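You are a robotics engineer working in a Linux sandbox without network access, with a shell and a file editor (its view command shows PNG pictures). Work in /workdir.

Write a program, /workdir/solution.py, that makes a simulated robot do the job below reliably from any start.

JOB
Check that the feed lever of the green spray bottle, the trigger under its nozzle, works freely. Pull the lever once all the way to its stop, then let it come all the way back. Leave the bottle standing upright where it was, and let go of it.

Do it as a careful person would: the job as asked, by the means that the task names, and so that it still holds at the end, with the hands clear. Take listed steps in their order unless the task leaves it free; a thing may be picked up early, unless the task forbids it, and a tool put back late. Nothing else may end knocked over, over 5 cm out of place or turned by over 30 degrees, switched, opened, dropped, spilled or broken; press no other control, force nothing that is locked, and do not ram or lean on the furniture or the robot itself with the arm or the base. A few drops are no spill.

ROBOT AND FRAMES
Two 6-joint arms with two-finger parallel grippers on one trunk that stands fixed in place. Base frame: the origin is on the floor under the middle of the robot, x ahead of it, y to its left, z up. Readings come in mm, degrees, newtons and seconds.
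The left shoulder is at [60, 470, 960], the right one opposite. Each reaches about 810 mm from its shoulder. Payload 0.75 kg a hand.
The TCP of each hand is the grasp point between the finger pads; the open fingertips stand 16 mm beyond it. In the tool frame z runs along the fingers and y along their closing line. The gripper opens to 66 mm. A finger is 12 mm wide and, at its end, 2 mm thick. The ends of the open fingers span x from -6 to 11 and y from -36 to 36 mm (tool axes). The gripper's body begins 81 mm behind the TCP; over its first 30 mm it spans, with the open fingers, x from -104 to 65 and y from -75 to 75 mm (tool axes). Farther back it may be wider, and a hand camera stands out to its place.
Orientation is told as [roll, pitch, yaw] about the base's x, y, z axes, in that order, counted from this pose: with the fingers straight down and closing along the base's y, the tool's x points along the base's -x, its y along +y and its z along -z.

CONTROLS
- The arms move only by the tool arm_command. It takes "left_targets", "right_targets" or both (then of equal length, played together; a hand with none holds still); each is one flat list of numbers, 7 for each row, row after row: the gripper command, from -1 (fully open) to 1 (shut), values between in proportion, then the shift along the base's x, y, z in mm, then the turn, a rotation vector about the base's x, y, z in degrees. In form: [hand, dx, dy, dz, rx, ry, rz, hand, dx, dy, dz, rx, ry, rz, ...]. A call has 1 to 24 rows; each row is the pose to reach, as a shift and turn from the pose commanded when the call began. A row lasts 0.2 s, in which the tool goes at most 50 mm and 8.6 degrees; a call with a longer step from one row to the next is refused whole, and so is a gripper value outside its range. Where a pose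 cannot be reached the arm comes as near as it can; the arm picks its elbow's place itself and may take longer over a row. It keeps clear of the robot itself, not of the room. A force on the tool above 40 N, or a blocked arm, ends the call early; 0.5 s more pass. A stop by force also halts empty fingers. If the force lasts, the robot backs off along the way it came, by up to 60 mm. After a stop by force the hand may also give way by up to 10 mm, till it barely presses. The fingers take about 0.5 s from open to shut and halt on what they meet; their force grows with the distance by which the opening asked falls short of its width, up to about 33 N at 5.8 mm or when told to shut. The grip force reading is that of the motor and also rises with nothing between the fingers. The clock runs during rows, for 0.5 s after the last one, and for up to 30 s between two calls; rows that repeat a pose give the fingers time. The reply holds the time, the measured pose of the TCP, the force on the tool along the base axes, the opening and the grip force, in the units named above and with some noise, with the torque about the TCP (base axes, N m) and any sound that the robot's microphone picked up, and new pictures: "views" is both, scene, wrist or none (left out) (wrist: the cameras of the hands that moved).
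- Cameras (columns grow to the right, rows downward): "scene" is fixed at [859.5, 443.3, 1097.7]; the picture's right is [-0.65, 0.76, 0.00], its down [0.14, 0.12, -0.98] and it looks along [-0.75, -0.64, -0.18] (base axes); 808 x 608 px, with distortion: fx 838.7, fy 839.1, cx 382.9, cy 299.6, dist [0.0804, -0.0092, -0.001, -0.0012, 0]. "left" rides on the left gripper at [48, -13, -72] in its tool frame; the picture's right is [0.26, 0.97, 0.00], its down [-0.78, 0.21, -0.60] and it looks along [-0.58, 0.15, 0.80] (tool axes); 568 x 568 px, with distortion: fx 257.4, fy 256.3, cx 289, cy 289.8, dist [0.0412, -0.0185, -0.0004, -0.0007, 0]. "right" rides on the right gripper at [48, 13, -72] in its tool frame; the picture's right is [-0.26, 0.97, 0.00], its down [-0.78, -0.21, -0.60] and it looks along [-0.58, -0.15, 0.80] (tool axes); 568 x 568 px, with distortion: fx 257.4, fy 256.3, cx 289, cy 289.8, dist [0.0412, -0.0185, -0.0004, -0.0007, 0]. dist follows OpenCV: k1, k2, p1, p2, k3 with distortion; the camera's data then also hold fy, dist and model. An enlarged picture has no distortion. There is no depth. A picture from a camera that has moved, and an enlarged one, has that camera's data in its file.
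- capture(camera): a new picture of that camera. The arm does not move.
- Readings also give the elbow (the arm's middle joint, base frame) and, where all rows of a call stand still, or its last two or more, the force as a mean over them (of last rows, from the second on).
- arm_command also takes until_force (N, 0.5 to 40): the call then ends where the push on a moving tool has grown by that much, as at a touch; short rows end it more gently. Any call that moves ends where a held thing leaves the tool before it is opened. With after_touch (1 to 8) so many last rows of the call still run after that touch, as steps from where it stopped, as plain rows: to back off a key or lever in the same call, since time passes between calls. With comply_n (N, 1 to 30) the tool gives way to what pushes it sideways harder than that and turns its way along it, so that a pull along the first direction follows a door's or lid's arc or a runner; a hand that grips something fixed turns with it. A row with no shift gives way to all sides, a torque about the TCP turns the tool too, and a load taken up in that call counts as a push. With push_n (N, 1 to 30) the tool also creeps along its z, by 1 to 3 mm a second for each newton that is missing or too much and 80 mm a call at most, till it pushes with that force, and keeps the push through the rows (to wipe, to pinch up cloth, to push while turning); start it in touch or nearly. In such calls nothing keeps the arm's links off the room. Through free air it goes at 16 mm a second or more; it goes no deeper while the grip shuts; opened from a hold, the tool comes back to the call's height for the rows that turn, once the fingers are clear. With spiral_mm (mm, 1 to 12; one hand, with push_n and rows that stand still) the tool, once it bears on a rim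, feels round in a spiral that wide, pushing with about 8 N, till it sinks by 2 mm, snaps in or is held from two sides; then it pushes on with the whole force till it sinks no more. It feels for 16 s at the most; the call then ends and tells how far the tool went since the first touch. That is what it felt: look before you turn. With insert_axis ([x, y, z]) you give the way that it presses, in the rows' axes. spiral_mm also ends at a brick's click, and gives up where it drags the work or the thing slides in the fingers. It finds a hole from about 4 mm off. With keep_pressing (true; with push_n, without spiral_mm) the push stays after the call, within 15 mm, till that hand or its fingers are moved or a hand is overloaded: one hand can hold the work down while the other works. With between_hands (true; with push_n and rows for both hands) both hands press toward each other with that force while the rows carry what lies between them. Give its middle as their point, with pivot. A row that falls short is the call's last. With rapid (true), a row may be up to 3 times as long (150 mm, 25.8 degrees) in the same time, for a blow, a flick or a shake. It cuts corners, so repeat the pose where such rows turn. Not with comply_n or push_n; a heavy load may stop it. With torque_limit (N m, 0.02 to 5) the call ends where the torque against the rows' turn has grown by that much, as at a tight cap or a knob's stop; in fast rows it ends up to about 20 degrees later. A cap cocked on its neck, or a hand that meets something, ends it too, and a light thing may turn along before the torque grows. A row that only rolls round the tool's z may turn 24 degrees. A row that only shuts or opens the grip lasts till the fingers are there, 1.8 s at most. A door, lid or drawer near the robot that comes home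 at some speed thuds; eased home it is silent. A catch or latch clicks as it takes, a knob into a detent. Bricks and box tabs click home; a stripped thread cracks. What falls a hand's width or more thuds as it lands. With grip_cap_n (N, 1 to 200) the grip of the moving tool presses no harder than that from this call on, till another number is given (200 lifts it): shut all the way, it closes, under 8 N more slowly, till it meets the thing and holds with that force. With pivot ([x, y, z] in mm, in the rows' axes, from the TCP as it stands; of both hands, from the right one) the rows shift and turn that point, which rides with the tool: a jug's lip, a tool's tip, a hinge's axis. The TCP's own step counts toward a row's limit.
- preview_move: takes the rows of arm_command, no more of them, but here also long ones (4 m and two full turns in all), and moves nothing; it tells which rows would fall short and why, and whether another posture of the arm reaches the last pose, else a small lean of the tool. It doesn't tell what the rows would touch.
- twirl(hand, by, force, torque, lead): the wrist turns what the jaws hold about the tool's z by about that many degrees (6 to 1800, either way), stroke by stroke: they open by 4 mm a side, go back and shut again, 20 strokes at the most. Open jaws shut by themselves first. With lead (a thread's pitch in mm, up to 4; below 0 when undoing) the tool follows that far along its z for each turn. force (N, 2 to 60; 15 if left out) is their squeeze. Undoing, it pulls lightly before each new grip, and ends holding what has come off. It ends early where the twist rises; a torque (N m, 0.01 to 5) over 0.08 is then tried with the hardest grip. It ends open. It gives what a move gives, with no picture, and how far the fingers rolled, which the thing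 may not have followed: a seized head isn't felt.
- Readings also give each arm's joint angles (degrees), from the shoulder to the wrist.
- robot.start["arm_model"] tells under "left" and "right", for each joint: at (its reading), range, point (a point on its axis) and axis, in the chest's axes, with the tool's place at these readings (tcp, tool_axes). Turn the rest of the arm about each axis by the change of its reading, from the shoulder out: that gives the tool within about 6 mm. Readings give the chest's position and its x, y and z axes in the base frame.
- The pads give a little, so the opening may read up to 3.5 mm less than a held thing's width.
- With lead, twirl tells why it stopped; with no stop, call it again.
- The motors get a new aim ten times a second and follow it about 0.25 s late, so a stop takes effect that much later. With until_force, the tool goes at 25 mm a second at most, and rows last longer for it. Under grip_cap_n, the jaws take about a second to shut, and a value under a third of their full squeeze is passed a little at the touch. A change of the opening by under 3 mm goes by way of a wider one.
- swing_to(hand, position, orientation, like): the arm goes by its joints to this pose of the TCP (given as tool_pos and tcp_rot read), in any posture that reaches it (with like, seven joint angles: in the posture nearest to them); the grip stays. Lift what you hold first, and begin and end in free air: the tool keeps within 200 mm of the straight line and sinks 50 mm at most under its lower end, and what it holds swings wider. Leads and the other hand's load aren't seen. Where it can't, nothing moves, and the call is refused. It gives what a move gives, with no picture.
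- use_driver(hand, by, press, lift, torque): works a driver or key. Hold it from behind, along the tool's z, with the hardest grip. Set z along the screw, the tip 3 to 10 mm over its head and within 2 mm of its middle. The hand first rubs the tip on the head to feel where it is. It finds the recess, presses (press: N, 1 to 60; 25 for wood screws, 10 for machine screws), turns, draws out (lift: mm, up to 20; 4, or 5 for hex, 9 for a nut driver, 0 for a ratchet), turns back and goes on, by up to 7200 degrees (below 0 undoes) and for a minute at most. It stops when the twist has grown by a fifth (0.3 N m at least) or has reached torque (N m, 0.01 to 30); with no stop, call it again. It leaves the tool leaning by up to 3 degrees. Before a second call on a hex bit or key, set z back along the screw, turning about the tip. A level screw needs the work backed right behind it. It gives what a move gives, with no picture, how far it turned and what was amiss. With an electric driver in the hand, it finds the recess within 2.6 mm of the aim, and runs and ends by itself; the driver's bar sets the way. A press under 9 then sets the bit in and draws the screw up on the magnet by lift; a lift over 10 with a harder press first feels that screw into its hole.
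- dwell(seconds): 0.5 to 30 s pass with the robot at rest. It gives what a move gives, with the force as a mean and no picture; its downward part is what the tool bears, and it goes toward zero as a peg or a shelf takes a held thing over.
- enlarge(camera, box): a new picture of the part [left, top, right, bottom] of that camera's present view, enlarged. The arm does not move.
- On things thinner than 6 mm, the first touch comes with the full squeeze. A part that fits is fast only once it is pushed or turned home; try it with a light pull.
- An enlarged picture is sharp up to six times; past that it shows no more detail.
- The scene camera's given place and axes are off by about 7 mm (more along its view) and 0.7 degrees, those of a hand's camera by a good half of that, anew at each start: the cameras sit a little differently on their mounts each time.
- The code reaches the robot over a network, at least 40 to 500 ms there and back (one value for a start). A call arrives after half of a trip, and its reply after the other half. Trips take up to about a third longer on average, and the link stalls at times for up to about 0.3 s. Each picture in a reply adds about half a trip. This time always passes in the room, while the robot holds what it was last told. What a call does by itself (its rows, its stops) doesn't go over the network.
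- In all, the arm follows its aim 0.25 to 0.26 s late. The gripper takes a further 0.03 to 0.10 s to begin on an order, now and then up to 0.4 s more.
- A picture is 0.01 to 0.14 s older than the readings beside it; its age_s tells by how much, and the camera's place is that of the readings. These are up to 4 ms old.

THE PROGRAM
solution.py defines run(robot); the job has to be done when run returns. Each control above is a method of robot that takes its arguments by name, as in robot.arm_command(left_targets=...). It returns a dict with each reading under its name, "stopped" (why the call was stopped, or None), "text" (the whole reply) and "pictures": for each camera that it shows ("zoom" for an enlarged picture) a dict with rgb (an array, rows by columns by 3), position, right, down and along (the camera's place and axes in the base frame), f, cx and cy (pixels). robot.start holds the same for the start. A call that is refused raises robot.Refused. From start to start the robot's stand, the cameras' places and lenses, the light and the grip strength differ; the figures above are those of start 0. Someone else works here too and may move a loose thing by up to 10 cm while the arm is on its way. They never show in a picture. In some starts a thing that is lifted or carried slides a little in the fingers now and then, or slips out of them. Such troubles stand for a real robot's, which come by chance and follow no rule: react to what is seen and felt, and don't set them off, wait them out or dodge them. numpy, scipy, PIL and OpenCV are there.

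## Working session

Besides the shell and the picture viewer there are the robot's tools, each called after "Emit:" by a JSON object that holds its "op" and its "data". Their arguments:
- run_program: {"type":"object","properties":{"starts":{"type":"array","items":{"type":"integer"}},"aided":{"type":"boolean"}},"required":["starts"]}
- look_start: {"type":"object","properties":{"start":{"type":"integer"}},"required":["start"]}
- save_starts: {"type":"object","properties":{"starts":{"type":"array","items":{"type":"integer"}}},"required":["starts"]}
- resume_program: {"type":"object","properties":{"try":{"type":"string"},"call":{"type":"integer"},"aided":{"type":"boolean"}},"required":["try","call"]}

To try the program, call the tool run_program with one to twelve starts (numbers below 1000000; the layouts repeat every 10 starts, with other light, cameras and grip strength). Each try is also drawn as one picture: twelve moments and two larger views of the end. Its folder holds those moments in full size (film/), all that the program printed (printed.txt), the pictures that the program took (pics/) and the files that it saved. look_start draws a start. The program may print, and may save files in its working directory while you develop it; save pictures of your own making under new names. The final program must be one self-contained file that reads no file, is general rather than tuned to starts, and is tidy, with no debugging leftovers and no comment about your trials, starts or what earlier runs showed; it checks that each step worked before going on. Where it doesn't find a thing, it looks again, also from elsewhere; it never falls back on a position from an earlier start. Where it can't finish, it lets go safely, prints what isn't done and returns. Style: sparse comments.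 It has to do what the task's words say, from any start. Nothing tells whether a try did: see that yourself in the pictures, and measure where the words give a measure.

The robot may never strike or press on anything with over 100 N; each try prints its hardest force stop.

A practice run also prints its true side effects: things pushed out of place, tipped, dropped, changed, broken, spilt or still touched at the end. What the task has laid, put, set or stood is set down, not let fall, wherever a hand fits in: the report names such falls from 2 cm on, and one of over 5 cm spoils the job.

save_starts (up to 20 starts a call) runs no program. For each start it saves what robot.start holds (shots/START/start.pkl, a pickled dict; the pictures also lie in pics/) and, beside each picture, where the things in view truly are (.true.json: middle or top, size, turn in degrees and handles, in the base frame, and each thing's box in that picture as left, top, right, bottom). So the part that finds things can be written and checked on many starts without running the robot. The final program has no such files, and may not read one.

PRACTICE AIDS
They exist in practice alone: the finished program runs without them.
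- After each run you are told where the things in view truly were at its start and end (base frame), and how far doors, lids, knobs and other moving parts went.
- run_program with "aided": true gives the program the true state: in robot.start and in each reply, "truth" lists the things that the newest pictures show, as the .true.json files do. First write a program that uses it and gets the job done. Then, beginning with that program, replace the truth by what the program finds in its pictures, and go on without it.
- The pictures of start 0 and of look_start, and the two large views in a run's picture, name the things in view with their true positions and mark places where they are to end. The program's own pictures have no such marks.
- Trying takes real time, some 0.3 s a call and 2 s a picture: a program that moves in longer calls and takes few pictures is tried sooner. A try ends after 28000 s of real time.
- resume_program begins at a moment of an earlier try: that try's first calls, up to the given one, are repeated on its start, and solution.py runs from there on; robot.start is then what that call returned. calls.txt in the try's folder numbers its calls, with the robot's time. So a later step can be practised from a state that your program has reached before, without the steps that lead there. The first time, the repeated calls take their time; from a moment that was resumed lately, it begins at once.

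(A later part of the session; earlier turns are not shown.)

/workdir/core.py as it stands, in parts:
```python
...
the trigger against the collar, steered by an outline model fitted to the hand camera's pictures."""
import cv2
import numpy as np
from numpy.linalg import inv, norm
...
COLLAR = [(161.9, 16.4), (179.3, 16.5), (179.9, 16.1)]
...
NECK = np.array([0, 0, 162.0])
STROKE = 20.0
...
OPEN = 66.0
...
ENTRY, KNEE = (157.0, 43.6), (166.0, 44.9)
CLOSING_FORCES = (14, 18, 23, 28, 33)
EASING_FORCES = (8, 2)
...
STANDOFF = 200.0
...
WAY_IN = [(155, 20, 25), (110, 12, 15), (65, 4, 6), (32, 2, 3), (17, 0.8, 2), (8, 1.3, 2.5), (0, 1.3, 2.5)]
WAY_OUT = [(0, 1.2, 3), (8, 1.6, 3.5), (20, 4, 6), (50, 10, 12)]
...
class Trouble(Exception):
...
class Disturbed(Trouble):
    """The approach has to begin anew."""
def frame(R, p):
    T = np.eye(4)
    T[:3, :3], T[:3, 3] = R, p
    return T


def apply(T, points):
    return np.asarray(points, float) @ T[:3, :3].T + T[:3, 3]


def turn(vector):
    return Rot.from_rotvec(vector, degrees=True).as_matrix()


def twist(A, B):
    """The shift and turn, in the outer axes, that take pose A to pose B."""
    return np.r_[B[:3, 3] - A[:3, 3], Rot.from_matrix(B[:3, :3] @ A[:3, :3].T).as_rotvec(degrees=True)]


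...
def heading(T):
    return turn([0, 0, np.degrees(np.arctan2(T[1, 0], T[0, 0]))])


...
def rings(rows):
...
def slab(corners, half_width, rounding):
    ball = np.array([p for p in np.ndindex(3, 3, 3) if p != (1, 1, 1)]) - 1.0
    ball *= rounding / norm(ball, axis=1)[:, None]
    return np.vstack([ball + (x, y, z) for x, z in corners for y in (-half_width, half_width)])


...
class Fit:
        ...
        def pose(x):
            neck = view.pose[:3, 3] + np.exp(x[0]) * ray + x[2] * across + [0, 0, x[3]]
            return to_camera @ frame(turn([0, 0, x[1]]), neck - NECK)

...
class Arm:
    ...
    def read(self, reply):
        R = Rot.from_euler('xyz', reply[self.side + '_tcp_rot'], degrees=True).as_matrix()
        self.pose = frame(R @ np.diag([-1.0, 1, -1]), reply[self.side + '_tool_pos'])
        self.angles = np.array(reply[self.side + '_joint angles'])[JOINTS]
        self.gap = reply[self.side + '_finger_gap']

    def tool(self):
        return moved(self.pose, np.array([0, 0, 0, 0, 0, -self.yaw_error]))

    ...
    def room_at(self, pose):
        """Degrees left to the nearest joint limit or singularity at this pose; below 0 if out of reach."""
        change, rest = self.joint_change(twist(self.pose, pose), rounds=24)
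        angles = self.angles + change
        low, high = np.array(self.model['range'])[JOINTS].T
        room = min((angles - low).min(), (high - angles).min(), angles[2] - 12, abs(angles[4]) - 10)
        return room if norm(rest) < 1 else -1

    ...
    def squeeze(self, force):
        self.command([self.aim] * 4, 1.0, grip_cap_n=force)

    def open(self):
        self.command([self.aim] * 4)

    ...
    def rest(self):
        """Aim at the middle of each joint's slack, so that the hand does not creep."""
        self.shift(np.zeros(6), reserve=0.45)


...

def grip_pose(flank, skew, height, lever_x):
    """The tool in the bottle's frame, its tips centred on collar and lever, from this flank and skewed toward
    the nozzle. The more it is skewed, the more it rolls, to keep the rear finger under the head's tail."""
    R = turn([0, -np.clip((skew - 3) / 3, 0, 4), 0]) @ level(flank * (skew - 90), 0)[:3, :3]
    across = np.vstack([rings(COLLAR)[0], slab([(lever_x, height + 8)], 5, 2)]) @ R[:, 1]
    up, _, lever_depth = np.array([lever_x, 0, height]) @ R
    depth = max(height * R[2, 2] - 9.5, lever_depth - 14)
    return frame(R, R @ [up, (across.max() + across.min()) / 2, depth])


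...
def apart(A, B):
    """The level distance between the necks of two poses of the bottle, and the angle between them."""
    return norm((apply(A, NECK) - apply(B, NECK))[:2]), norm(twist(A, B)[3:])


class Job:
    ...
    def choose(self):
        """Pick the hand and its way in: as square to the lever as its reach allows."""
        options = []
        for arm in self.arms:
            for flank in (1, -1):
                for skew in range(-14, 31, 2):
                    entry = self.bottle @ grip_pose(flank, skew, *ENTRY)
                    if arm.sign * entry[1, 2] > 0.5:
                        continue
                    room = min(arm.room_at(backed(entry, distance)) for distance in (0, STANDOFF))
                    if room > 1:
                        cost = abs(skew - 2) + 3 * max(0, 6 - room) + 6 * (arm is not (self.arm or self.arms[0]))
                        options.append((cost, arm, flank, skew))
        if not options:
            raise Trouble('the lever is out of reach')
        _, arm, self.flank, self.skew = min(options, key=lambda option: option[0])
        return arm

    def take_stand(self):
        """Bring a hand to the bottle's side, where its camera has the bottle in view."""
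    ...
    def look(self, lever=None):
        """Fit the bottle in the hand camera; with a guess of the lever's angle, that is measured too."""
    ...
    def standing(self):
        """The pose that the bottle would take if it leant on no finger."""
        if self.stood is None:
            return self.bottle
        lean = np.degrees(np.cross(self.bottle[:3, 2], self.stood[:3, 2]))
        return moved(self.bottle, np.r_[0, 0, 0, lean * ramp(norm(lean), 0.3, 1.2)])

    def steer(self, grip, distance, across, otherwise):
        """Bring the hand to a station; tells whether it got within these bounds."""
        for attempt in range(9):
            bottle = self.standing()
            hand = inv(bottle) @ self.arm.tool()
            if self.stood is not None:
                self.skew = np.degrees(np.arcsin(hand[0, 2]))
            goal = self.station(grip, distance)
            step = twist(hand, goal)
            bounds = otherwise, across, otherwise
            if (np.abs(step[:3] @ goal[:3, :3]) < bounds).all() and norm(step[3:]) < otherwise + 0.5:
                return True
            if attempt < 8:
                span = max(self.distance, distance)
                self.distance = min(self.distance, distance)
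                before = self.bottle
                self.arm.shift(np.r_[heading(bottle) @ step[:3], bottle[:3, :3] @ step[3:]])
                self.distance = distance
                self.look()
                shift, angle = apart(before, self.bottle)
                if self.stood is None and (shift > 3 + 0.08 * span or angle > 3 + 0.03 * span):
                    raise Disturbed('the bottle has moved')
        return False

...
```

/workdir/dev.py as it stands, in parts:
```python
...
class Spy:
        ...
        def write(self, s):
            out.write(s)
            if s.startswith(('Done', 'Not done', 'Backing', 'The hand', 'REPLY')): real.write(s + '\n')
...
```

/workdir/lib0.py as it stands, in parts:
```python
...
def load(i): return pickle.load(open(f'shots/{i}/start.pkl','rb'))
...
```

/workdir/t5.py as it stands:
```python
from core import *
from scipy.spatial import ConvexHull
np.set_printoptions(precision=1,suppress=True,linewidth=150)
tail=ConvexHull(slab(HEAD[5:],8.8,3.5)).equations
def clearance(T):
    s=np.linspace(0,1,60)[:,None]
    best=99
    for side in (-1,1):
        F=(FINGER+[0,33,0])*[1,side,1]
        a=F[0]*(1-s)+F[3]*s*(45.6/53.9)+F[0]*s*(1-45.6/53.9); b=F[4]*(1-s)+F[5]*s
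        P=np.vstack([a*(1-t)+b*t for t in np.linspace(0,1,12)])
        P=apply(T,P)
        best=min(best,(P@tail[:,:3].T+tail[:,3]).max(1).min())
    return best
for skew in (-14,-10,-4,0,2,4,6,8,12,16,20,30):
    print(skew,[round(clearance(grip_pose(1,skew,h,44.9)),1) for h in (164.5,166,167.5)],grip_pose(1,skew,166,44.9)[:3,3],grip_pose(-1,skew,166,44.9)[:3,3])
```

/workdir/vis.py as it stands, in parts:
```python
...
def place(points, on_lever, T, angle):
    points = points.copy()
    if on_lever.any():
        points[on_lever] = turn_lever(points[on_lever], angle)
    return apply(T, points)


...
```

Emit:
{"op": "run_program", "data": {"starts": [3,4,5,6,7,8,9,10,11,12,13,14], "aided": true}}

```text
start 3: the program ran to its end; ended at 60 s after 49 calls; force stops 0; side effects: none; picture: runs/011_start3/film.png
truly, at the start (base frame, mm): degreaser spray bottle trigger middle [549.0, 50.0, 960.0], turned to -0.0 degrees (shut 0.0, open 20.0); degreaser spray bottle middle [518.0, 50.0, 892.0], turned -180.0 degrees; wire brush middle [675.0, -69.0, 794.0], turned 83.0 degrees; sanding block middle [670.0, -330.0, 795.0], turned -98.0 degrees
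truly, at the end (base frame, mm): degreaser spray bottle trigger middle [551.0, 50.0, 960.0], turned to -0.0 degrees (shut 0.0, open 20.0); degreaser spray bottle middle [521.0, 50.0, 892.0], turned -180.0 degrees; spanner middle [680.0, 220.0, 784.0], turned -84.0 degrees; wire brush middle [675.0, -69.0, 794.0], turned 83.0 degrees; near left strap middle [877.0, 134.0, 805.0], turned to 0.0 degrees (shut 0.0, open 50.0); sanding block middle [670.0, -330.0, 795.0], turned -98.0 degrees
truly, parts that move: degreaser spray bottle trigger turns from 0 (shut) to 20 (open) degrees: -0 at the start, -0 to 20 on the way, -0 at the end; near left strap turns from 0 (shut) to 50 (open) degrees: 0 at the start, 0 to 0 on the way, 0 at the end
Done: the lever went to its stop and came all the way back; the bottle stands in its place.

start 4: the program ran to its end; ended at 66 s after 47 calls; force stops 0; side effects: none; picture: runs/011_start4/film.png
truly, at the start (base frame, mm): degreaser spray bottle trigger middle [549.0, 0.0, 960.0], turned to -0.0 degrees (shut 0.0, open 20.0); degreaser spray bottle middle [518.0, 0.0, 892.0], turned 180.0 degrees
truly, at the end (base frame, mm): degreaser spray bottle trigger middle [553.0, 4.0, 960.0], turned to -0.0 degrees (shut 0.0, open 20.0); degreaser spray bottle middle [523.0, 2.0, 892.0], turned -177.0 degrees; spanner middle [680.0, 170.0, 784.0], turned -84.0 degrees; wire brush middle [675.0, -119.0, 794.0], turned 83.0 degrees; near left strap middle [877.0, 84.0, 805.0], turned to 0.0 degrees (shut 0.0, open 50.0)
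truly, parts that move: degreaser spray bottle trigger turns from 0 (shut) to 20 (open) degrees: -0 at the start, -0 to 20 on the way, -0 at the end; near left strap turns from 0 (shut) to 50 (open) degrees: 0 at the start, 0 to 0 on the way, 0 at the end
Done: the lever went to its stop and came all the way back; the bottle stands in its place.

start 5: the program ran to its end; ended at 64 s after 51 calls; force stops 0; side effects: none; picture: runs/011_start5/film.png
truly, at the start (base frame, mm): degreaser spray bottle trigger middle [599.0, 0.0, 960.0], turned to -0.0 degrees (shut 0.0, open 20.0); degreaser spray bottle middle [568.0, 0.0, 892.0], turned 180.0 degrees
truly, at the end (base frame, mm): degreaser spray bottle trigger middle [601.0, 1.0, 960.0], turned to -0.0 degrees (shut 0.0, open 20.0); degreaser spray bottle middle [571.0, 1.0, 892.0], turned -180.0 degrees; wire brush middle [725.0, -119.0, 794.0], turned 83.0 degrees; near left strap middle [927.0, 84.0, 805.0], turned to 0.0 degrees (shut 0.0, open 50.0); near left strap nut middle [942.0, 107.0, 812.0], turned -90.0 degrees
truly, parts that move: degreaser spray bottle trigger turns from 0 (shut) to 20 (open) degrees: -0 at the start, -0 to 20 on the way, -0 at the end; near left strap turns from 0 (shut) to 50 (open) degrees: 0 at the start, 0 to 0 on the way, 0 at the end
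Done: the lever went to its stop and came all the way back; the bottle stands in its place.

start 6: the program ran to its end; ended at 78 s after 51 calls; force stops 0; side effects: none; picture: runs/011_start6/film.png
truly, at the start (base frame, mm): degreaser spray bottle trigger middle [549.0, 50.0, 960.0], turned to -0.0 degrees (shut 0.0, open 20.0); degreaser spray bottle middle [519.0, 50.0, 892.0], turned 180.0 degrees; spanner middle [680.0, 220.0, 784.0], turned -84.0 degrees
truly, at the end (base frame, mm): degreaser spray bottle trigger middle [551.0, 51.0, 960.0], turned to -0.0 degrees (shut 0.0, open 20.0); degreaser spray bottle middle [520.0, 51.0, 892.0], turned -179.0 degrees; spanner middle [680.0, 220.0, 784.0], turned -84.0 degrees; wire brush middle [675.0, -69.0, 794.0], turned 83.0 degrees; steel test plate middle [450.0, 600.0, 783.0], turned -87.0 degrees; near left strap middle [877.0, 134.0, 805.0], turned to 0.0 degrees (shut 0.0, open 50.0)
truly, parts that move: degreaser spray bottle trigger turns from 0 (shut) to 20 (open) degrees: -0 at the start, -0 to 20 on the way, -0 at the end; near left strap turns from 0 (shut) to 50 (open) degrees: 0 at the start, 0 to 0 on the way, 0 at the end
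Done: the lever went to its stop and came all the way back; the bottle stands in its place.

start 7: the program ran to its end; ended at 62 s after 51 calls; force stops 0; side effects: none; picture: runs/011_start7/film.png
truly, at the start (base frame, mm): degreaser spray bottle trigger middle [549.0, 0.0, 960.0], turned to -0.0 degrees (shut 0.0, open 20.0); degreaser spray bottle middle [518.0, 0.0, 892.0], turned -180.0 degrees; wire brush middle [675.0, -119.0, 794.0], turned 83.0 degrees; spanner middle [680.0, 170.0, 784.0], turned -84.0 degrees
truly, at the end (base frame, mm): degreaser spray bottle trigger middle [551.0, 0.0, 960.0], turned to -0.0 degrees (shut 0.0, open 20.0); degreaser spray bottle middle [520.0, 0.0, 892.0], turned -180.0 degrees; spanner middle [680.0, 170.0, 784.0], turned -84.0 degrees; wire brush middle [675.0, -119.0, 794.0], turned 83.0 degrees; near left strap middle [877.0, 84.0, 805.0], turned to 0.0 degrees (shut 0.0, open 50.0)
truly, parts that move: degreaser spray bottle trigger turns from 0 (shut) to 20 (open) degrees: -0 at the start, -0 to 20 on the way, -0 at the end; near left strap turns from 0 (shut) to 50 (open) degrees: 0 at the start, 0 to 0 on the way, 0 at the end
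Done: the lever went to its stop and came all the way back; the bottle stands in its place.

start 8: the program ran to its end; ended at 73 s after 53 calls; force stops 0; side effects: none; picture: runs/011_start8/film.png
truly, at the start (base frame, mm): degreaser spray bottle trigger middle [599.0, 0.0, 960.0], turned to -0.0 degrees (shut 0.0, open 20.0); degreaser spray bottle middle [568.0, 0.0, 892.0], turned -180.0 degrees
truly, at the end (base frame, mm): degreaser spray bottle trigger middle [602.0, 2.0, 960.0], turned to -0.0 degrees (shut 0.0, open 20.0); degreaser spray bottle middle [572.0, 1.0, 892.0], turned -178.0 degrees; spanner middle [730.0, 170.0, 784.0], turned -84.0 degrees; wire brush middle [725.0, -119.0, 794.0], turned 83.0 degrees; near left strap middle [927.0, 84.0, 805.0], turned to 0.0 degrees (shut 0.0, open 50.0); near left strap nut middle [942.0, 107.0, 812.0], turned -90.0 degrees
truly, parts that move: degreaser spray bottle trigger turns from 0 (shut) to 20 (open) degrees: -0 at the start, -0 to 20 on the way, -0 at the end; near left strap turns from 0 (shut) to 50 (open) degrees: 0 at the start, 0 to 0 on the way, 0 at the end
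Done: the lever went to its stop and came all the way back; the bottle stands in its place.

start 9: the program ran to its end; ended at 61 s after 49 calls; force stops 0; side effects: none; picture: runs/011_start9/film.png
truly, at the start (base frame, mm): degreaser spray bottle trigger middle [549.0, 50.0, 960.0], turned to -0.0 degrees (shut 0.0, open 20.0); degreaser spray bottle middle [519.0, 50.0, 892.0], turned 180.0 degrees; wire brush middle [675.0, -69.0, 794.0], turned 83.0 degrees
truly, at the end (base frame, mm): degreaser spray bottle trigger middle [552.0, 51.0, 960.0], turned to -0.0 degrees (shut 0.0, open 20.0); degreaser spray bottle middle [522.0, 50.0, 892.0], turned -179.0 degrees; spanner middle [680.0, 220.0, 784.0], turned -84.0 degrees; wire brush middle [675.0, -69.0, 794.0], turned 83.0 degrees; near left strap middle [877.0, 134.0, 805.0], turned to 0.0 degrees (shut 0.0, open 50.0)
truly, parts that move: degreaser spray bottle trigger turns from 0 (shut) to 20 (open) degrees: -0 at the start, -0 to 20 on the way, -0 at the end; near left strap turns from 0 (shut) to 50 (open) degrees: 0 at the start, 0 to 0 on the way, 0 at the end
Done: the lever went to its stop and came all the way back; the bottle stands in its place.

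start 10: the program ran to its end; ended at 62 s after 49 calls; force stops 0; side effects: none; picture: runs/011_start10/film.png
truly, at the start (base frame, mm): degreaser spray bottle trigger middle [549.0, 50.0, 960.0], turned to -0.0 degrees (shut 0.0, open 20.0); degreaser spray bottle middle [518.0, 50.0, 892.0], turned -180.0 degrees; spanner middle [680.0, 220.0, 784.0], turned -84.0 degrees; steel test plate middle [450.0, 600.0, 783.0], turned -87.0 degrees
truly, at the end (base frame, mm): degreaser spray bottle trigger middle [551.0, 51.0, 960.0], turned to -0.0 degrees (shut 0.0, open 20.0); degreaser spray bottle middle [520.0, 51.0, 892.0], turned -180.0 degrees; spanner middle [680.0, 220.0, 784.0], turned -84.0 degrees; wire brush middle [675.0, -69.0, 794.0], turned 83.0 degrees; near left strap middle [877.0, 134.0, 805.0], turned to 0.0 degrees (shut 0.0, open 50.0); near left strap nut middle [892.0, 157.0, 812.0], turned -90.0 degrees
truly, parts that move: degreaser spray bottle trigger turns from 0 (shut) to 20 (open) degrees: -0 at the start, -0 to 20 on the way, -0 at the end; near left strap turns from 0 (shut) to 50 (open) degrees: 0 at the start, 0 to 0 on the way, 0 at the end
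Done: the lever went to its stop and came all the way back; the bottle stands in its place.

start 11: the program ran to its end; ended at 70 s after 49 calls; force stops 0; side effects: none; picture: runs/011_start11/film.png
truly, at the start (base frame, mm): degreaser spray bottle trigger middle [549.0, 0.0, 960.0], turned to -0.0 degrees (shut 0.0, open 20.0); degreaser spray bottle middle [518.0, 0.0, 892.0], turned 180.0 degrees; spanner middle [680.0, 170.0, 784.0], turned -84.0 degrees; steel test plate middle [450.0, 550.0, 783.0], turned -87.0 degrees
truly, at the end (base frame, mm): degreaser spray bottle trigger middle [553.0, 1.0, 960.0], turned to -0.0 degrees (shut 0.0, open 20.0); degreaser spray bottle middle [522.0, 0.0, 892.0], turned -179.0 degrees; spanner middle [680.0, 170.0, 784.0], turned -84.0 degrees; wire brush middle [675.0, -119.0, 794.0], turned 83.0 degrees; steel test plate middle [450.0, 550.0, 783.0], turned -87.0 degrees; near left strap middle [877.0, 84.0, 805.0], turned to 0.0 degrees (shut 0.0, open 50.0)
truly, parts that move: degreaser spray bottle trigger turns from 0 (shut) to 20 (open) degrees: -0 at the start, -0 to 20 on the way, -0 at the end; near left strap turns from 0 (shut) to 50 (open) degrees: 0 at the start, 0 to 0 on the way, 0 at the end
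Done: the lever went to its stop and came all the way back; the bottle stands in its place.

start 12: the program ran to its end; ended at 77 s after 49 calls; force stops 0; side effects: none; picture: runs/011_start12/film.png
truly, at the start (base frame, mm): degreaser spray bottle trigger middle [599.0, 0.0, 960.0], turned to -0.0 degrees (shut 0.0, open 20.0); degreaser spray bottle middle [568.0, 0.0, 892.0], turned 180.0 degrees
truly, at the end (base frame, mm): degreaser spray bottle trigger middle [602.0, 3.0, 960.0], turned to -0.0 degrees (shut 0.0, open 20.0); degreaser spray bottle middle [571.0, 2.0, 892.0], turned -179.0 degrees; wire brush middle [725.0, -119.0, 794.0], turned 83.0 degrees; near left strap middle [927.0, 84.0, 805.0], turned to 0.0 degrees (shut 0.0, open 50.0); near left strap nut middle [942.0, 107.0, 812.0], turned -90.0 degrees
truly, parts that move: degreaser spray bottle trigger turns from 0 (shut) to 20 (open) degrees: -0 at the start, -0 to 20 on the way, -0 at the end; near left strap turns from 0 (shut) to 50 (open) degrees: 0 at the start, 0 to 0 on the way, 0 at the end
Done: the lever went to its stop and came all the way back; the bottle stands in its place.

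start 13: the program ran to its end; ended at 79 s after 51 calls; force stops 0; side effects: none; picture: runs/011_start13/film.png
truly, at the start (base frame, mm): degreaser spray bottle trigger middle [549.0, 50.0, 960.0], turned to -0.0 degrees (shut 0.0, open 20.0); degreaser spray bottle middle [519.0, 50.0, 892.0], turned 180.0 degrees; wire brush middle [675.0, -69.0, 794.0], turned 83.0 degrees; spanner middle [680.0, 220.0, 784.0], turned -84.0 degrees
truly, at the end (base frame, mm): degreaser spray bottle trigger middle [553.0, 50.0, 960.0], turned to -0.0 degrees (shut 0.0, open 20.0); degreaser spray bottle middle [522.0, 50.0, 892.0], turned -179.0 degrees; spanner middle [680.0, 220.0, 784.0], turned -84.0 degrees; wire brush middle [675.0, -69.0, 794.0], turned 83.0 degrees; near left strap middle [877.0, 134.0, 805.0], turned to 0.0 degrees (shut 0.0, open 50.0); near left strap nut middle [892.0, 157.0, 812.0], turned -90.0 degrees
truly, parts that move: degreaser spray bottle trigger turns from 0 (shut) to 20 (open) degrees: -0 at the start, -0 to 20 on the way, -0 at the end; near left strap turns from 0 (shut) to 50 (open) degrees: 0 at the start, 0 to 0 on the way, 0 at the end
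Done: the lever went to its stop and came all the way back; the bottle stands in its place.

start 14: the program ran to its end; ended at 78 s after 45 calls; force stops 0; side effects: none; picture: runs/011_start14/film.png
truly, at the start (base frame, mm): degreaser spray bottle trigger middle [549.0, 0.0, 960.0], turned to -0.0 degrees (shut 0.0, open 20.0); degreaser spray bottle middle [518.0, 0.0, 892.0], turned 180.0 degrees; wire brush middle [675.0, -119.0, 794.0], turned 83.0 degrees; spanner middle [680.0, 170.0, 784.0], turned -84.0 degrees
truly, at the end (base frame, mm): degreaser spray bottle trigger middle [551.0, 1.0, 960.0], turned to -0.0 degrees (shut 0.0, open 20.0); degreaser spray bottle middle [520.0, 0.0, 892.0], turned -179.0 degrees; spanner middle [680.0, 170.0, 784.0], turned -84.0 degrees; wire brush middle [675.0, -119.0, 794.0], turned 83.0 degrees; near left strap middle [877.0, 84.0, 805.0], turned to 0.0 degrees (shut 0.0, open 50.0); near left strap nut middle [892.0, 107.0, 812.0], turned -90.0 degrees
truly, parts that move: degreaser spray bottle trigger turns from 0 (shut) to 20 (open) degrees: -0 at the start, -0 to 20 on the way, -0 at the end; near left strap turns from 0 (shut) to 50 (open) degrees: 0 at the start, 0 to 0 on the way, 0 at the end
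Done: the lever went to its stop and came all the way back; the bottle stands in its place.
```

```bash
cd /workdir; cat > summ.py <<'EOF'
import sys,glob,re
import numpy as np
for d in sorted(glob.glob(f'runs/{sys.argv[1]}_start*'),key=lambda d:int(d.split('start')[1])):
    try: L=open(d+'/trace.txt').read().split('\n')
    except FileNotFoundError: continue
    ch=[re.sub(r' \[.*','',l).replace('choose ','') for l in L if l.startswith('choose')]
    mo=[l.split()[-1] for l in L if l.startswith('mount')]
    rows=[]
    for l in L:
        m=re.match(r'\s*([\d.]+) q([\d.]+) \[(.*?)\] gap ([\d.]+) F ([\d.-]+) lever ([\d.-]+) \[(.*?)\] h ([\d.-]+) ye ([\d.-]+) ?(\[.*?\])?',l)
        if m: rows.append(dict(t=float(m[1]),q=float(m[2]),e=np.array(m[3].split(),float),gap=float(m[4]),F=float(m[5]),lev=float(m[6]),neck=np.array(m[7].split(),float),h=float(m[8]),ye=float(m[9]),lean=np.array(m[10][1:-1].split(),float) if m[10] else np.zeros(2)))
    sq=[i for i,r in enumerate(rows) if r['gap']<64]
    if not sq: print(d,ch,mo,'no squeeze',len(rows));continue
    pre=rows[:sq[0]];post=rows[sq[-1]+1:]
    ins=[r['e'][1] for r in pre if r['e'][2]>-13 and r['e'][0]<5]
    f=rows[sq[-1]]
    print(d[10:],ch[-1],mo,f"n {len(pre)}/{len(sq)}/{len(post)} in y {min(ins):.1f}..{max(ins):.1f} grip",pre[-1]['e'][:3],f"full gap {f['gap']} F {f['F']} lev {f['lev']} rear {abs(f['e'][1])+f['gap']/2:.1f} h {f['e'][0]} lean {max(np.linalg.norm(r['lean']) for r in rows):.1f} dyaw {rows[-1]['h']-pre[-1]['h']:.1f} ye {f['ye']} qmin {min(r['q'] for r in rows[1:]):.2f}")
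EOF
python3 summ.py 011
```

```text
tart3 left skew 2 room 21.8 ['0.93'] n 10/3/7 in y -0.2..0.6 grip [10.6 -1.1  0.4] full gap 53.3 F 21.0 lev 19.7 rear 31.2 h 9.9 lean 0.2 dyaw 0.5 ye -1.1 qmin 0.86
tart4 left skew 2 room 18.6 ['0.96'] n 10/3/6 in y -0.1..0.4 grip [ 8.9 -0.6 -0.7] full gap 53.1 F 19.3 lev 19.6 rear 31.1 h 8.7 lean 0.5 dyaw 2.9 ye -2.8 qmin 0.86
tart5 left skew 2 room 7.9 ['0.9'] n 12/3/6 in y 0.3..0.7 grip [ 8.6 -0.6 -0.5] full gap 53.1 F 18.6 lev 19.5 rear 31.1 h 9.2 lean 0.4 dyaw 0.7 ye 0.8 qmin 0.89
tart6 left skew 2 room 22.8 ['0.95'] n 11/3/7 in y -0.1..0.5 grip [8.6 0.1 0. ] full gap 52.9 F 20.0 lev 19.6 rear 31.0 h 8.3 lean 0.2 dyaw -0.1 ye -0.2 qmin 0.84
tart7 left skew 2 room 18.4 ['0.94'] n 10/3/8 in y -0.4..-0.2 grip [ 9.5 -0.6 -0. ] full gap 53.2 F 20.0 lev 19.6 rear 31.3 h 9.6 lean 0.9 dyaw -0.3 ye 2.1 qmin 0.81
tart8 left skew 2 room 9.2 ['0.94'] n 9/3/10 in y -0.1..0.6 grip [ 9.6 -0.5  1.2] full gap 52.6 F 22.7 lev 19.7 rear 31.0 h 8.3 lean 0.4 dyaw 0.8 ye -0.6 qmin 0.79
tart9 left skew 2 room 21.3 ['0.9'] n 11/3/6 in y 0.1..0.9 grip [10.2 -1.  -0.4] full gap 52.9 F 20.2 lev 19.7 rear 31.0 h 10.1 lean 0.2 dyaw 0.4 ye 2.1 qmin 0.78
tart10 left skew 2 room 22.6 ['0.96'] n 12/3/5 in y -0.1..0.9 grip [ 9.  -0.3 -0.1] full gap 52.9 F 20.7 lev 19.5 rear 31.1 h 8.5 lean 0.9 dyaw 0.5 ye 2.5 qmin 0.90
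tart11 left skew 2 room 19.3 ['0.92'] n 10/3/7 in y -0.4..1.1 grip [ 8.5 -0.4  1.3] full gap 52.9 F 19.6 lev 19.7 rear 31.1 h 9.0 lean 0.4 dyaw 0.5 ye 5.3 qmin 0.91
tart12 left skew 2 room 7.6 ['0.96'] n 11/3/6 in y -0.1..0.1 grip [ 8.2 -0.   0.2] full gap 53.3 F 22.9 lev 19.7 rear 31.3 h 10.8 lean 2.0 dyaw 0.7 ye 0.8 qmin 0.86
tart13 left skew 2 room 22.0 ['0.93'] n 12/3/6 in y -0.3..0.6 grip [ 9.6 -0.7  0.8] full gap 53.2 F 19.1 lev 19.6 rear 31.2 h 10.1 lean 0.3 dyaw 0.1 ye -1.3 qmin 0.92
tart14 left skew 2 room 18.7 ['0.91'] n 9/3/6 in y -0.5..0.1 grip [10.4  0.   0.1] full gap 53.2 F 22.2 lev 19.6 rear 31.1 h 10.9 lean 0.4 dyaw 0.2 ye -2.8 qmin 0.89
```

```bash
cd /workdir && cp core.py core_v2.py && python3 - <<'EOF'
s=open('core.py').read()
a=s.index('    def steer(self')
s=s[:a]+'''    def check_unmoved(self, earlier, shift, angle):
        if np.any(np.array(apart(earlier, self.bottle)) > (shift, angle)):
            raise Disturbed('the bottle has moved')

    def steer(self, grip, distance, across, otherwise):
        """Bring the hand to a station; tells whether it got within these bounds."""
        arm = self.arm
        for tries_left in range(8, -1, -1):
            bottle = self.standing()
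            hand = inv(bottle) @ arm.tool()
            if self.stood is not None:
                self.check_unmoved(self.stood, 20, 25)
                self.skew = np.degrees(np.arcsin(hand[0, 2]))
            goal = self.station(grip, distance)
            step = twist(hand, goal)
            off = np.abs(np.r_[step[:3] @ goal[:3, :3], norm(step[3:])])
            if (off < (otherwise, across, otherwise, otherwise + 0.5)).all():
                return True
            if not tries_left:
                return False
            far, self.distance = max(self.distance, distance), distance
            arm.shift(np.r_[heading(bottle) @ step[:3], bottle[:3, :3] @ step[3:]])
            self.look()
            if self.stood is None:
                self.check_unmoved(bottle, 3 + 0.08 * far, 3 + 0.03 * far)

    def approach(self):
        arm, first = self.arm, None
        for distance, across, otherwise in WAY_IN:
            if not self.steer(ENTRY, distance, across, otherwise):
                raise Disturbed('the hand did not line up with the lever')
            # The way that the hand is seen to go, against the way read, tells how far off its heading is read.
            relative = inv(arm.tool()) @ self.bottle
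            read, seen = complex(*arm.pose[:2, 3]), complex(*(arm.pose[:3, :3] @ apply(relative, NECK))[:2])
            if first is None:
                first = read, seen
            elif distance > 15:
                arm.yaw_error = np.clip(np.angle((first[1] - seen) / (read - first[0]), deg=True), -12, 12)
                self.bottle = arm.tool() @ relative
        self.stood = self.bottle
        if not self.steer(KNEE, 0, 1.0, 1.6):
            raise Disturbed("the hand did not line up with the lever's knee")
        arm.rest()

    def read_lever(self):
        """The lever's angle as seen or, failing that, as told by the opening."""
        rest_gap = np.ptp(gripped(*KNEE) @ self.station(KNEE)[:3, 1])
        guess = np.clip((rest_gap - self.arm.gap) * 1.9, 0, STROKE)
        try:
            self.look(guess)
        except Disturbed:
            return guess
        return self.lever

    def pull(self):
        """Squeeze harder in steps, till more force moves the lever no farther."""
        for force in CLOSING_FORCES:
            gap = self.arm.gap
            self.arm.squeeze(force)
            if self.arm.gap < 42:
                raise Disturbed('a finger slid off')
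            angle = self.read_lever()
            stalled = force > 20 and gap - self.arm.gap < 0.7
            if stalled and not 2 < angle < STROKE - 1:
                break
        if angle < STROKE - 2:
            raise Trouble(f'the lever goes only {angle:.0f} of {STROKE:.0f} degrees')

    def release(self):
        for force in EASING_FORCES:
            self.arm.squeeze(force)
        for _ in range(4):
            self.arm.open()
            angle = self.read_lever()
            if angle < 1.5 and self.arm.gap > OPEN - 1.5:
                return
        raise Trouble(f'the lever stays at {angle:.0f} degrees')

    def let_go(self):
        """Open, come out from around the bottle by sight where that can be done, and back away along the fingers."""
        if self.distance == STANDOFF:
            return
        self.arm.open()
        if self.stood is not None:
            with suppress(Disturbed):
                self.look()
                self.steer(KNEE, 0, 1.1, 4)
                for station in WAY_OUT:
                    self.steer(ENTRY, *station)
        outward = -self.arm.tool()[:3, 2] * [1, 1, 0]
        for length in (20, STANDOFF - self.distance - 20):
            self.arm.shift(np.r_[outward * length, 0, 0, 0])
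        self.distance = STANDOFF

    def inspect(self):
        self.look()
        shift, angle = apart(self.stood, self.bottle)
        if shift > 30 or angle > 25 or self.bottle[:3, 2] @ self.stood[:3, 2] < np.cos(np.radians(8)):
            raise Trouble(f'the bottle is {shift:.0f} mm and {angle:.0f} degrees off its place')
        if norm(self.arm.tool()[:3, 3] - apply(self.bottle, NECK)) < STANDOFF / 2:
            raise Trouble('the hand is still near the bottle')

    def do(self):
        for _ in range(5):
            try:
                self.take_stand()
                self.approach()
                self.pull()
                break
            except Disturbed as why:
                print(f'Backing off, as {why}.')
                self.let_go()
        else:
            raise Trouble('the hand got no hold of the lever')
        self.todo.pop(0)
        self.release()
        self.todo.pop(0)
        self.let_go()
        self.inspect()


def run(robot):
    job = Job(robot)
    try:
        job.do()
        print('Done: the lever went to its stop and came all the way back; the bottle stands in its place.')
    except (Trouble, robot.Refused) as why:
        print(f'Not done, as {why}: {"; ".join(job.todo)}.')
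        try:
            job.let_go()
        except (Trouble, robot.Refused) as why:
            print(f'The hand may not be clear of the bottle, as {why}.')
'''
s=s.replace("import cv2\n","from contextlib import suppress\n\nimport cv2\n",1)
s=s.replace('''def grip_pose(flank''','''def gripped(height, lever_x):
    """Points of the collar and the lever that come between the pads."""
    return np.vstack([rings(COLLAR)[0], slab([(lever_x, height + 8)], 5, 2)])


def grip_pose(flank''')
s=s.replace("across = np.vstack([rings(COLLAR)[0], slab([(lever_x, height + 8)], 5, 2)]) @ R[:, 1]","across = gripped(height, lever_x) @ R[:, 1]")
s=s.replace('''                        cost = abs(skew - 2) + 3 * max(0, 6 - room) + 6 * (arm is not (self.arm or self.arms[0]))
                        options.append((cost, arm, flank, skew))''','''                        change = 15 * (arm is not self.arm) if self.arm else 3 * (arm.side == 'right')
                        options.append((abs(skew - 2) + 3 * max(0, 6 - room) + change, arm, flank, skew))''')
s=s.replace("range(-14, 31, 2)","range(-14, 45, 2)")
open('core.py','w').write(s)
EOF
cat > t6.py <<'EOF'
from lib0 import *
import core,time
from core import *
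class R:
    def __init__(s,i): s.start=load(i)
j=core.Job(R(0))
for yaw in (0,30,-30,60,90,180):
  print('yaw',yaw)
  for y in (150,50,0,-50,-100):
    row=[]
    for x in (410,460,560,590,620,640,660):
        j.bottle=frame(turn([0,0,yaw]),[x,y,780])
        try: a=j.choose(); row.append(f'{a.side[0]}{j.flank:+d} {j.skew:3d} {a.room_at(j.bottle@j.station(ENTRY)):2.0f}')
        except Trouble: row.append('   ----   ')
    print(f'{y:5d}',' | '.join(row))
EOF
time python3 t6.py; sed -i 's/^for skew in.*/for skew in (20,26,30,36,40,44):/' t5.py; python3 t5.py | sed 's/np.float64//g'
```

```text
yaw 0
  150 l+1   2 39 | l+1   2 33 | l+1   2 19 | l+1   2 14 | l+1   2  6 | l+1   8  6 | l+1  14  6
   50 l+1   2 34 | l+1   2 29 | l+1   2 14 | l+1   2  6 | l+1  12  7 | l+1  18  5 | l+1  28  6
    0 l+1   2 31 | l+1   2 25 | l+1   2  8 | l+1   8  6 | l+1  20  6 | l+1  32  6 | l+1  36  1
  -50 l+1   2 27 | l+1   2 21 | r-1   2 13 | r-1   2  6 | r-1  12  7 | r-1  18  5 | r-1  28  6
 -100 l+1   2 21 | l+1   2 15 | r-1   2 17 | r-1   2 11 | r-1   6  7 | r-1  12  6 | r-1  20  6
yaw 30
  150 l+1   2 27 | l+1   2 32 | l+1   2 33 | l+1   2 30 | l+1   2 26 | l+1   2 23 | l+1   2 19
   50 l+1   2 12 | l+1   2 19 | l+1   2 28 | l+1   2 24 | l+1   2 20 | l+1   2 16 | l+1   2 13
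    0 l+1   2  6 | l+1   2 14 | l+1   2 24 | l+1   2 20 | l+1   2 15 | l+1   2 11 | l+1   2  7
  -50 r-1   2 19 | l+1   2  9 | l+1   2 19 | l+1   2 14 | l+1   2  8 | l+1   6  5 |    ----   
 -100 r-1   2 23 | l+1   0  9 | l+1   2 12 | l+1   2  6 | r-1  38  5 | r-1  44  5 |    ----   
yaw -30
  150 l+1   2 25 | l+1   8 21 | r-1   4  2 | l+1  28  9 | l+1  34  6 | l+1  40  6 | l-1  44  7
   50 l+1   2 19 | r-1   2  9 | r-1   2 19 | r-1   2 14 | r-1   2  8 | r-1   6  5 |    ----   
    0 l+1   2 14 | r-1   2 14 | r-1   2 24 | r-1   2 20 | r-1   2 15 | r-1   2 11 | r-1   2  6
  -50 l+1   2  7 | r-1   2 19 | r-1   2 28 | r-1   2 24 | r-1   2 20 | r-1   2 16 | r-1   2 12
 -100 r-1   2 19 | r-1   2 25 | r-1   2 31 | r-1   2 27 | r-1   2 23 | r-1   2 20 | r-1   2 16
yaw 60
  150 l+1  34 39 | l+1 -14  8 | l+1  -8  8 | l+1  -6  7 | l+1  -4  6 | l+1  -4  8 | l+1  -2  6
   50 l+1  34 29 | l+1  34 26 | l+1 -14  6 | l+1 -14  9 | l+1 -12  9 | l+1 -10  8 | l+1  -8  6
    0 l+1  28 25 | l+1  32 20 |    ----    | l+1 -14  3 | l+1 -14  8 | l+1 -14 12 | l+1 -12 10
  -50 r+1  12 18 | r+1  16 17 |    ----    |    ----    |    ----    | l+1 -14  6 | l+1 -14  3
 -100 r+1   6 23 | r+1   6 20 | r+1  18 17 | r+1  20 15 | r+1  28 15 | r+1  32 14 |    ----   
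yaw 90
  150 l+1   2 42 | l+1   2 40 | l+1   2 33 | l+1   2 30 | l+1   2 27 | l+1   2 25 | l+1   2 23
   50 l+1   2 32 | l+1   2 29 | l+1   0 23 | l+1   0 20 | l+1   2 15 | l+1   0 13 | l+1   2  9
    0 l+1   2 25 | l+1   2 23 | l+1   2 14 | l+1   2 10 | r+1  44  3 | r+1  44  6 | r+1  44  4
  -50 l+1   2 17 | l+1   0 15 |    ----    | r+1  44  4 | r+1  44  8 | r+1  42  7 | r+1  42 10
 -100 r+1   0 35 | r+1   0 32 | r+1   0 25 | r+1   0 22 | r+1   0 19 | r+1   0 16 | r+1  38  7
yaw 180
  150 l-1   2 40 | l-1   2 35 | l-1   2 22 | l-1   2 17 | l-1   2 10 | l-1   0  7 | l-1  -6  7
   50 l-1   2 36 | l-1   2 30 | l-1   2 16 | l-1   2 10 | l-1  -2  6 | l-1  -8  6 | l-1 -14  6
    0 l-1   2 32 | l-1   2 27 | l-1   2 12 | l-1   0  6 | l-1  -8  5 | l-1 -14  5 |    ----   
  -50 l-1   2 28 | l-1   2 23 | l-1   0  7 | r+1   2 10 | r+1  -2  6 | r+1  -8  6 | r+1 -14  6
 -100 l-1   2 23 | l-1   2 17 | r+1   2 19 | r+1   2 14 | r+1   2  7 | r+1  -4  7 | r+1  -8  5
20 [(4.5), (3.2), (1.8)] [ 14.5   3.8 163.9] [ 14.5  -3.8 163.9]
26 [(3.4), (2.1), (0.7)] [ 15.3   1.1 163.9] [ 15.3  -1.1 163.9]
30 [(3.3), (1.9), (0.5)] [ 16.1  -0.5 164. ] [ 16.1   0.5 164. ]
36 [(3.2), (1.8), (0.4)] [ 17.5  -2.6 164.1] [ 17.5   2.6 164.1]
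40 [(3.2), (1.8), (0.4)] [ 18.6  -3.8 164.2] [ 18.6   3.8 164.2]
44 [(4.5), (3.2), (1.8)] [ 19.8  -4.8 164.2] [ 19.8   4.8 164.2]
real	5m26.165s
user	5m25.321s
sys	0m0.122s
```

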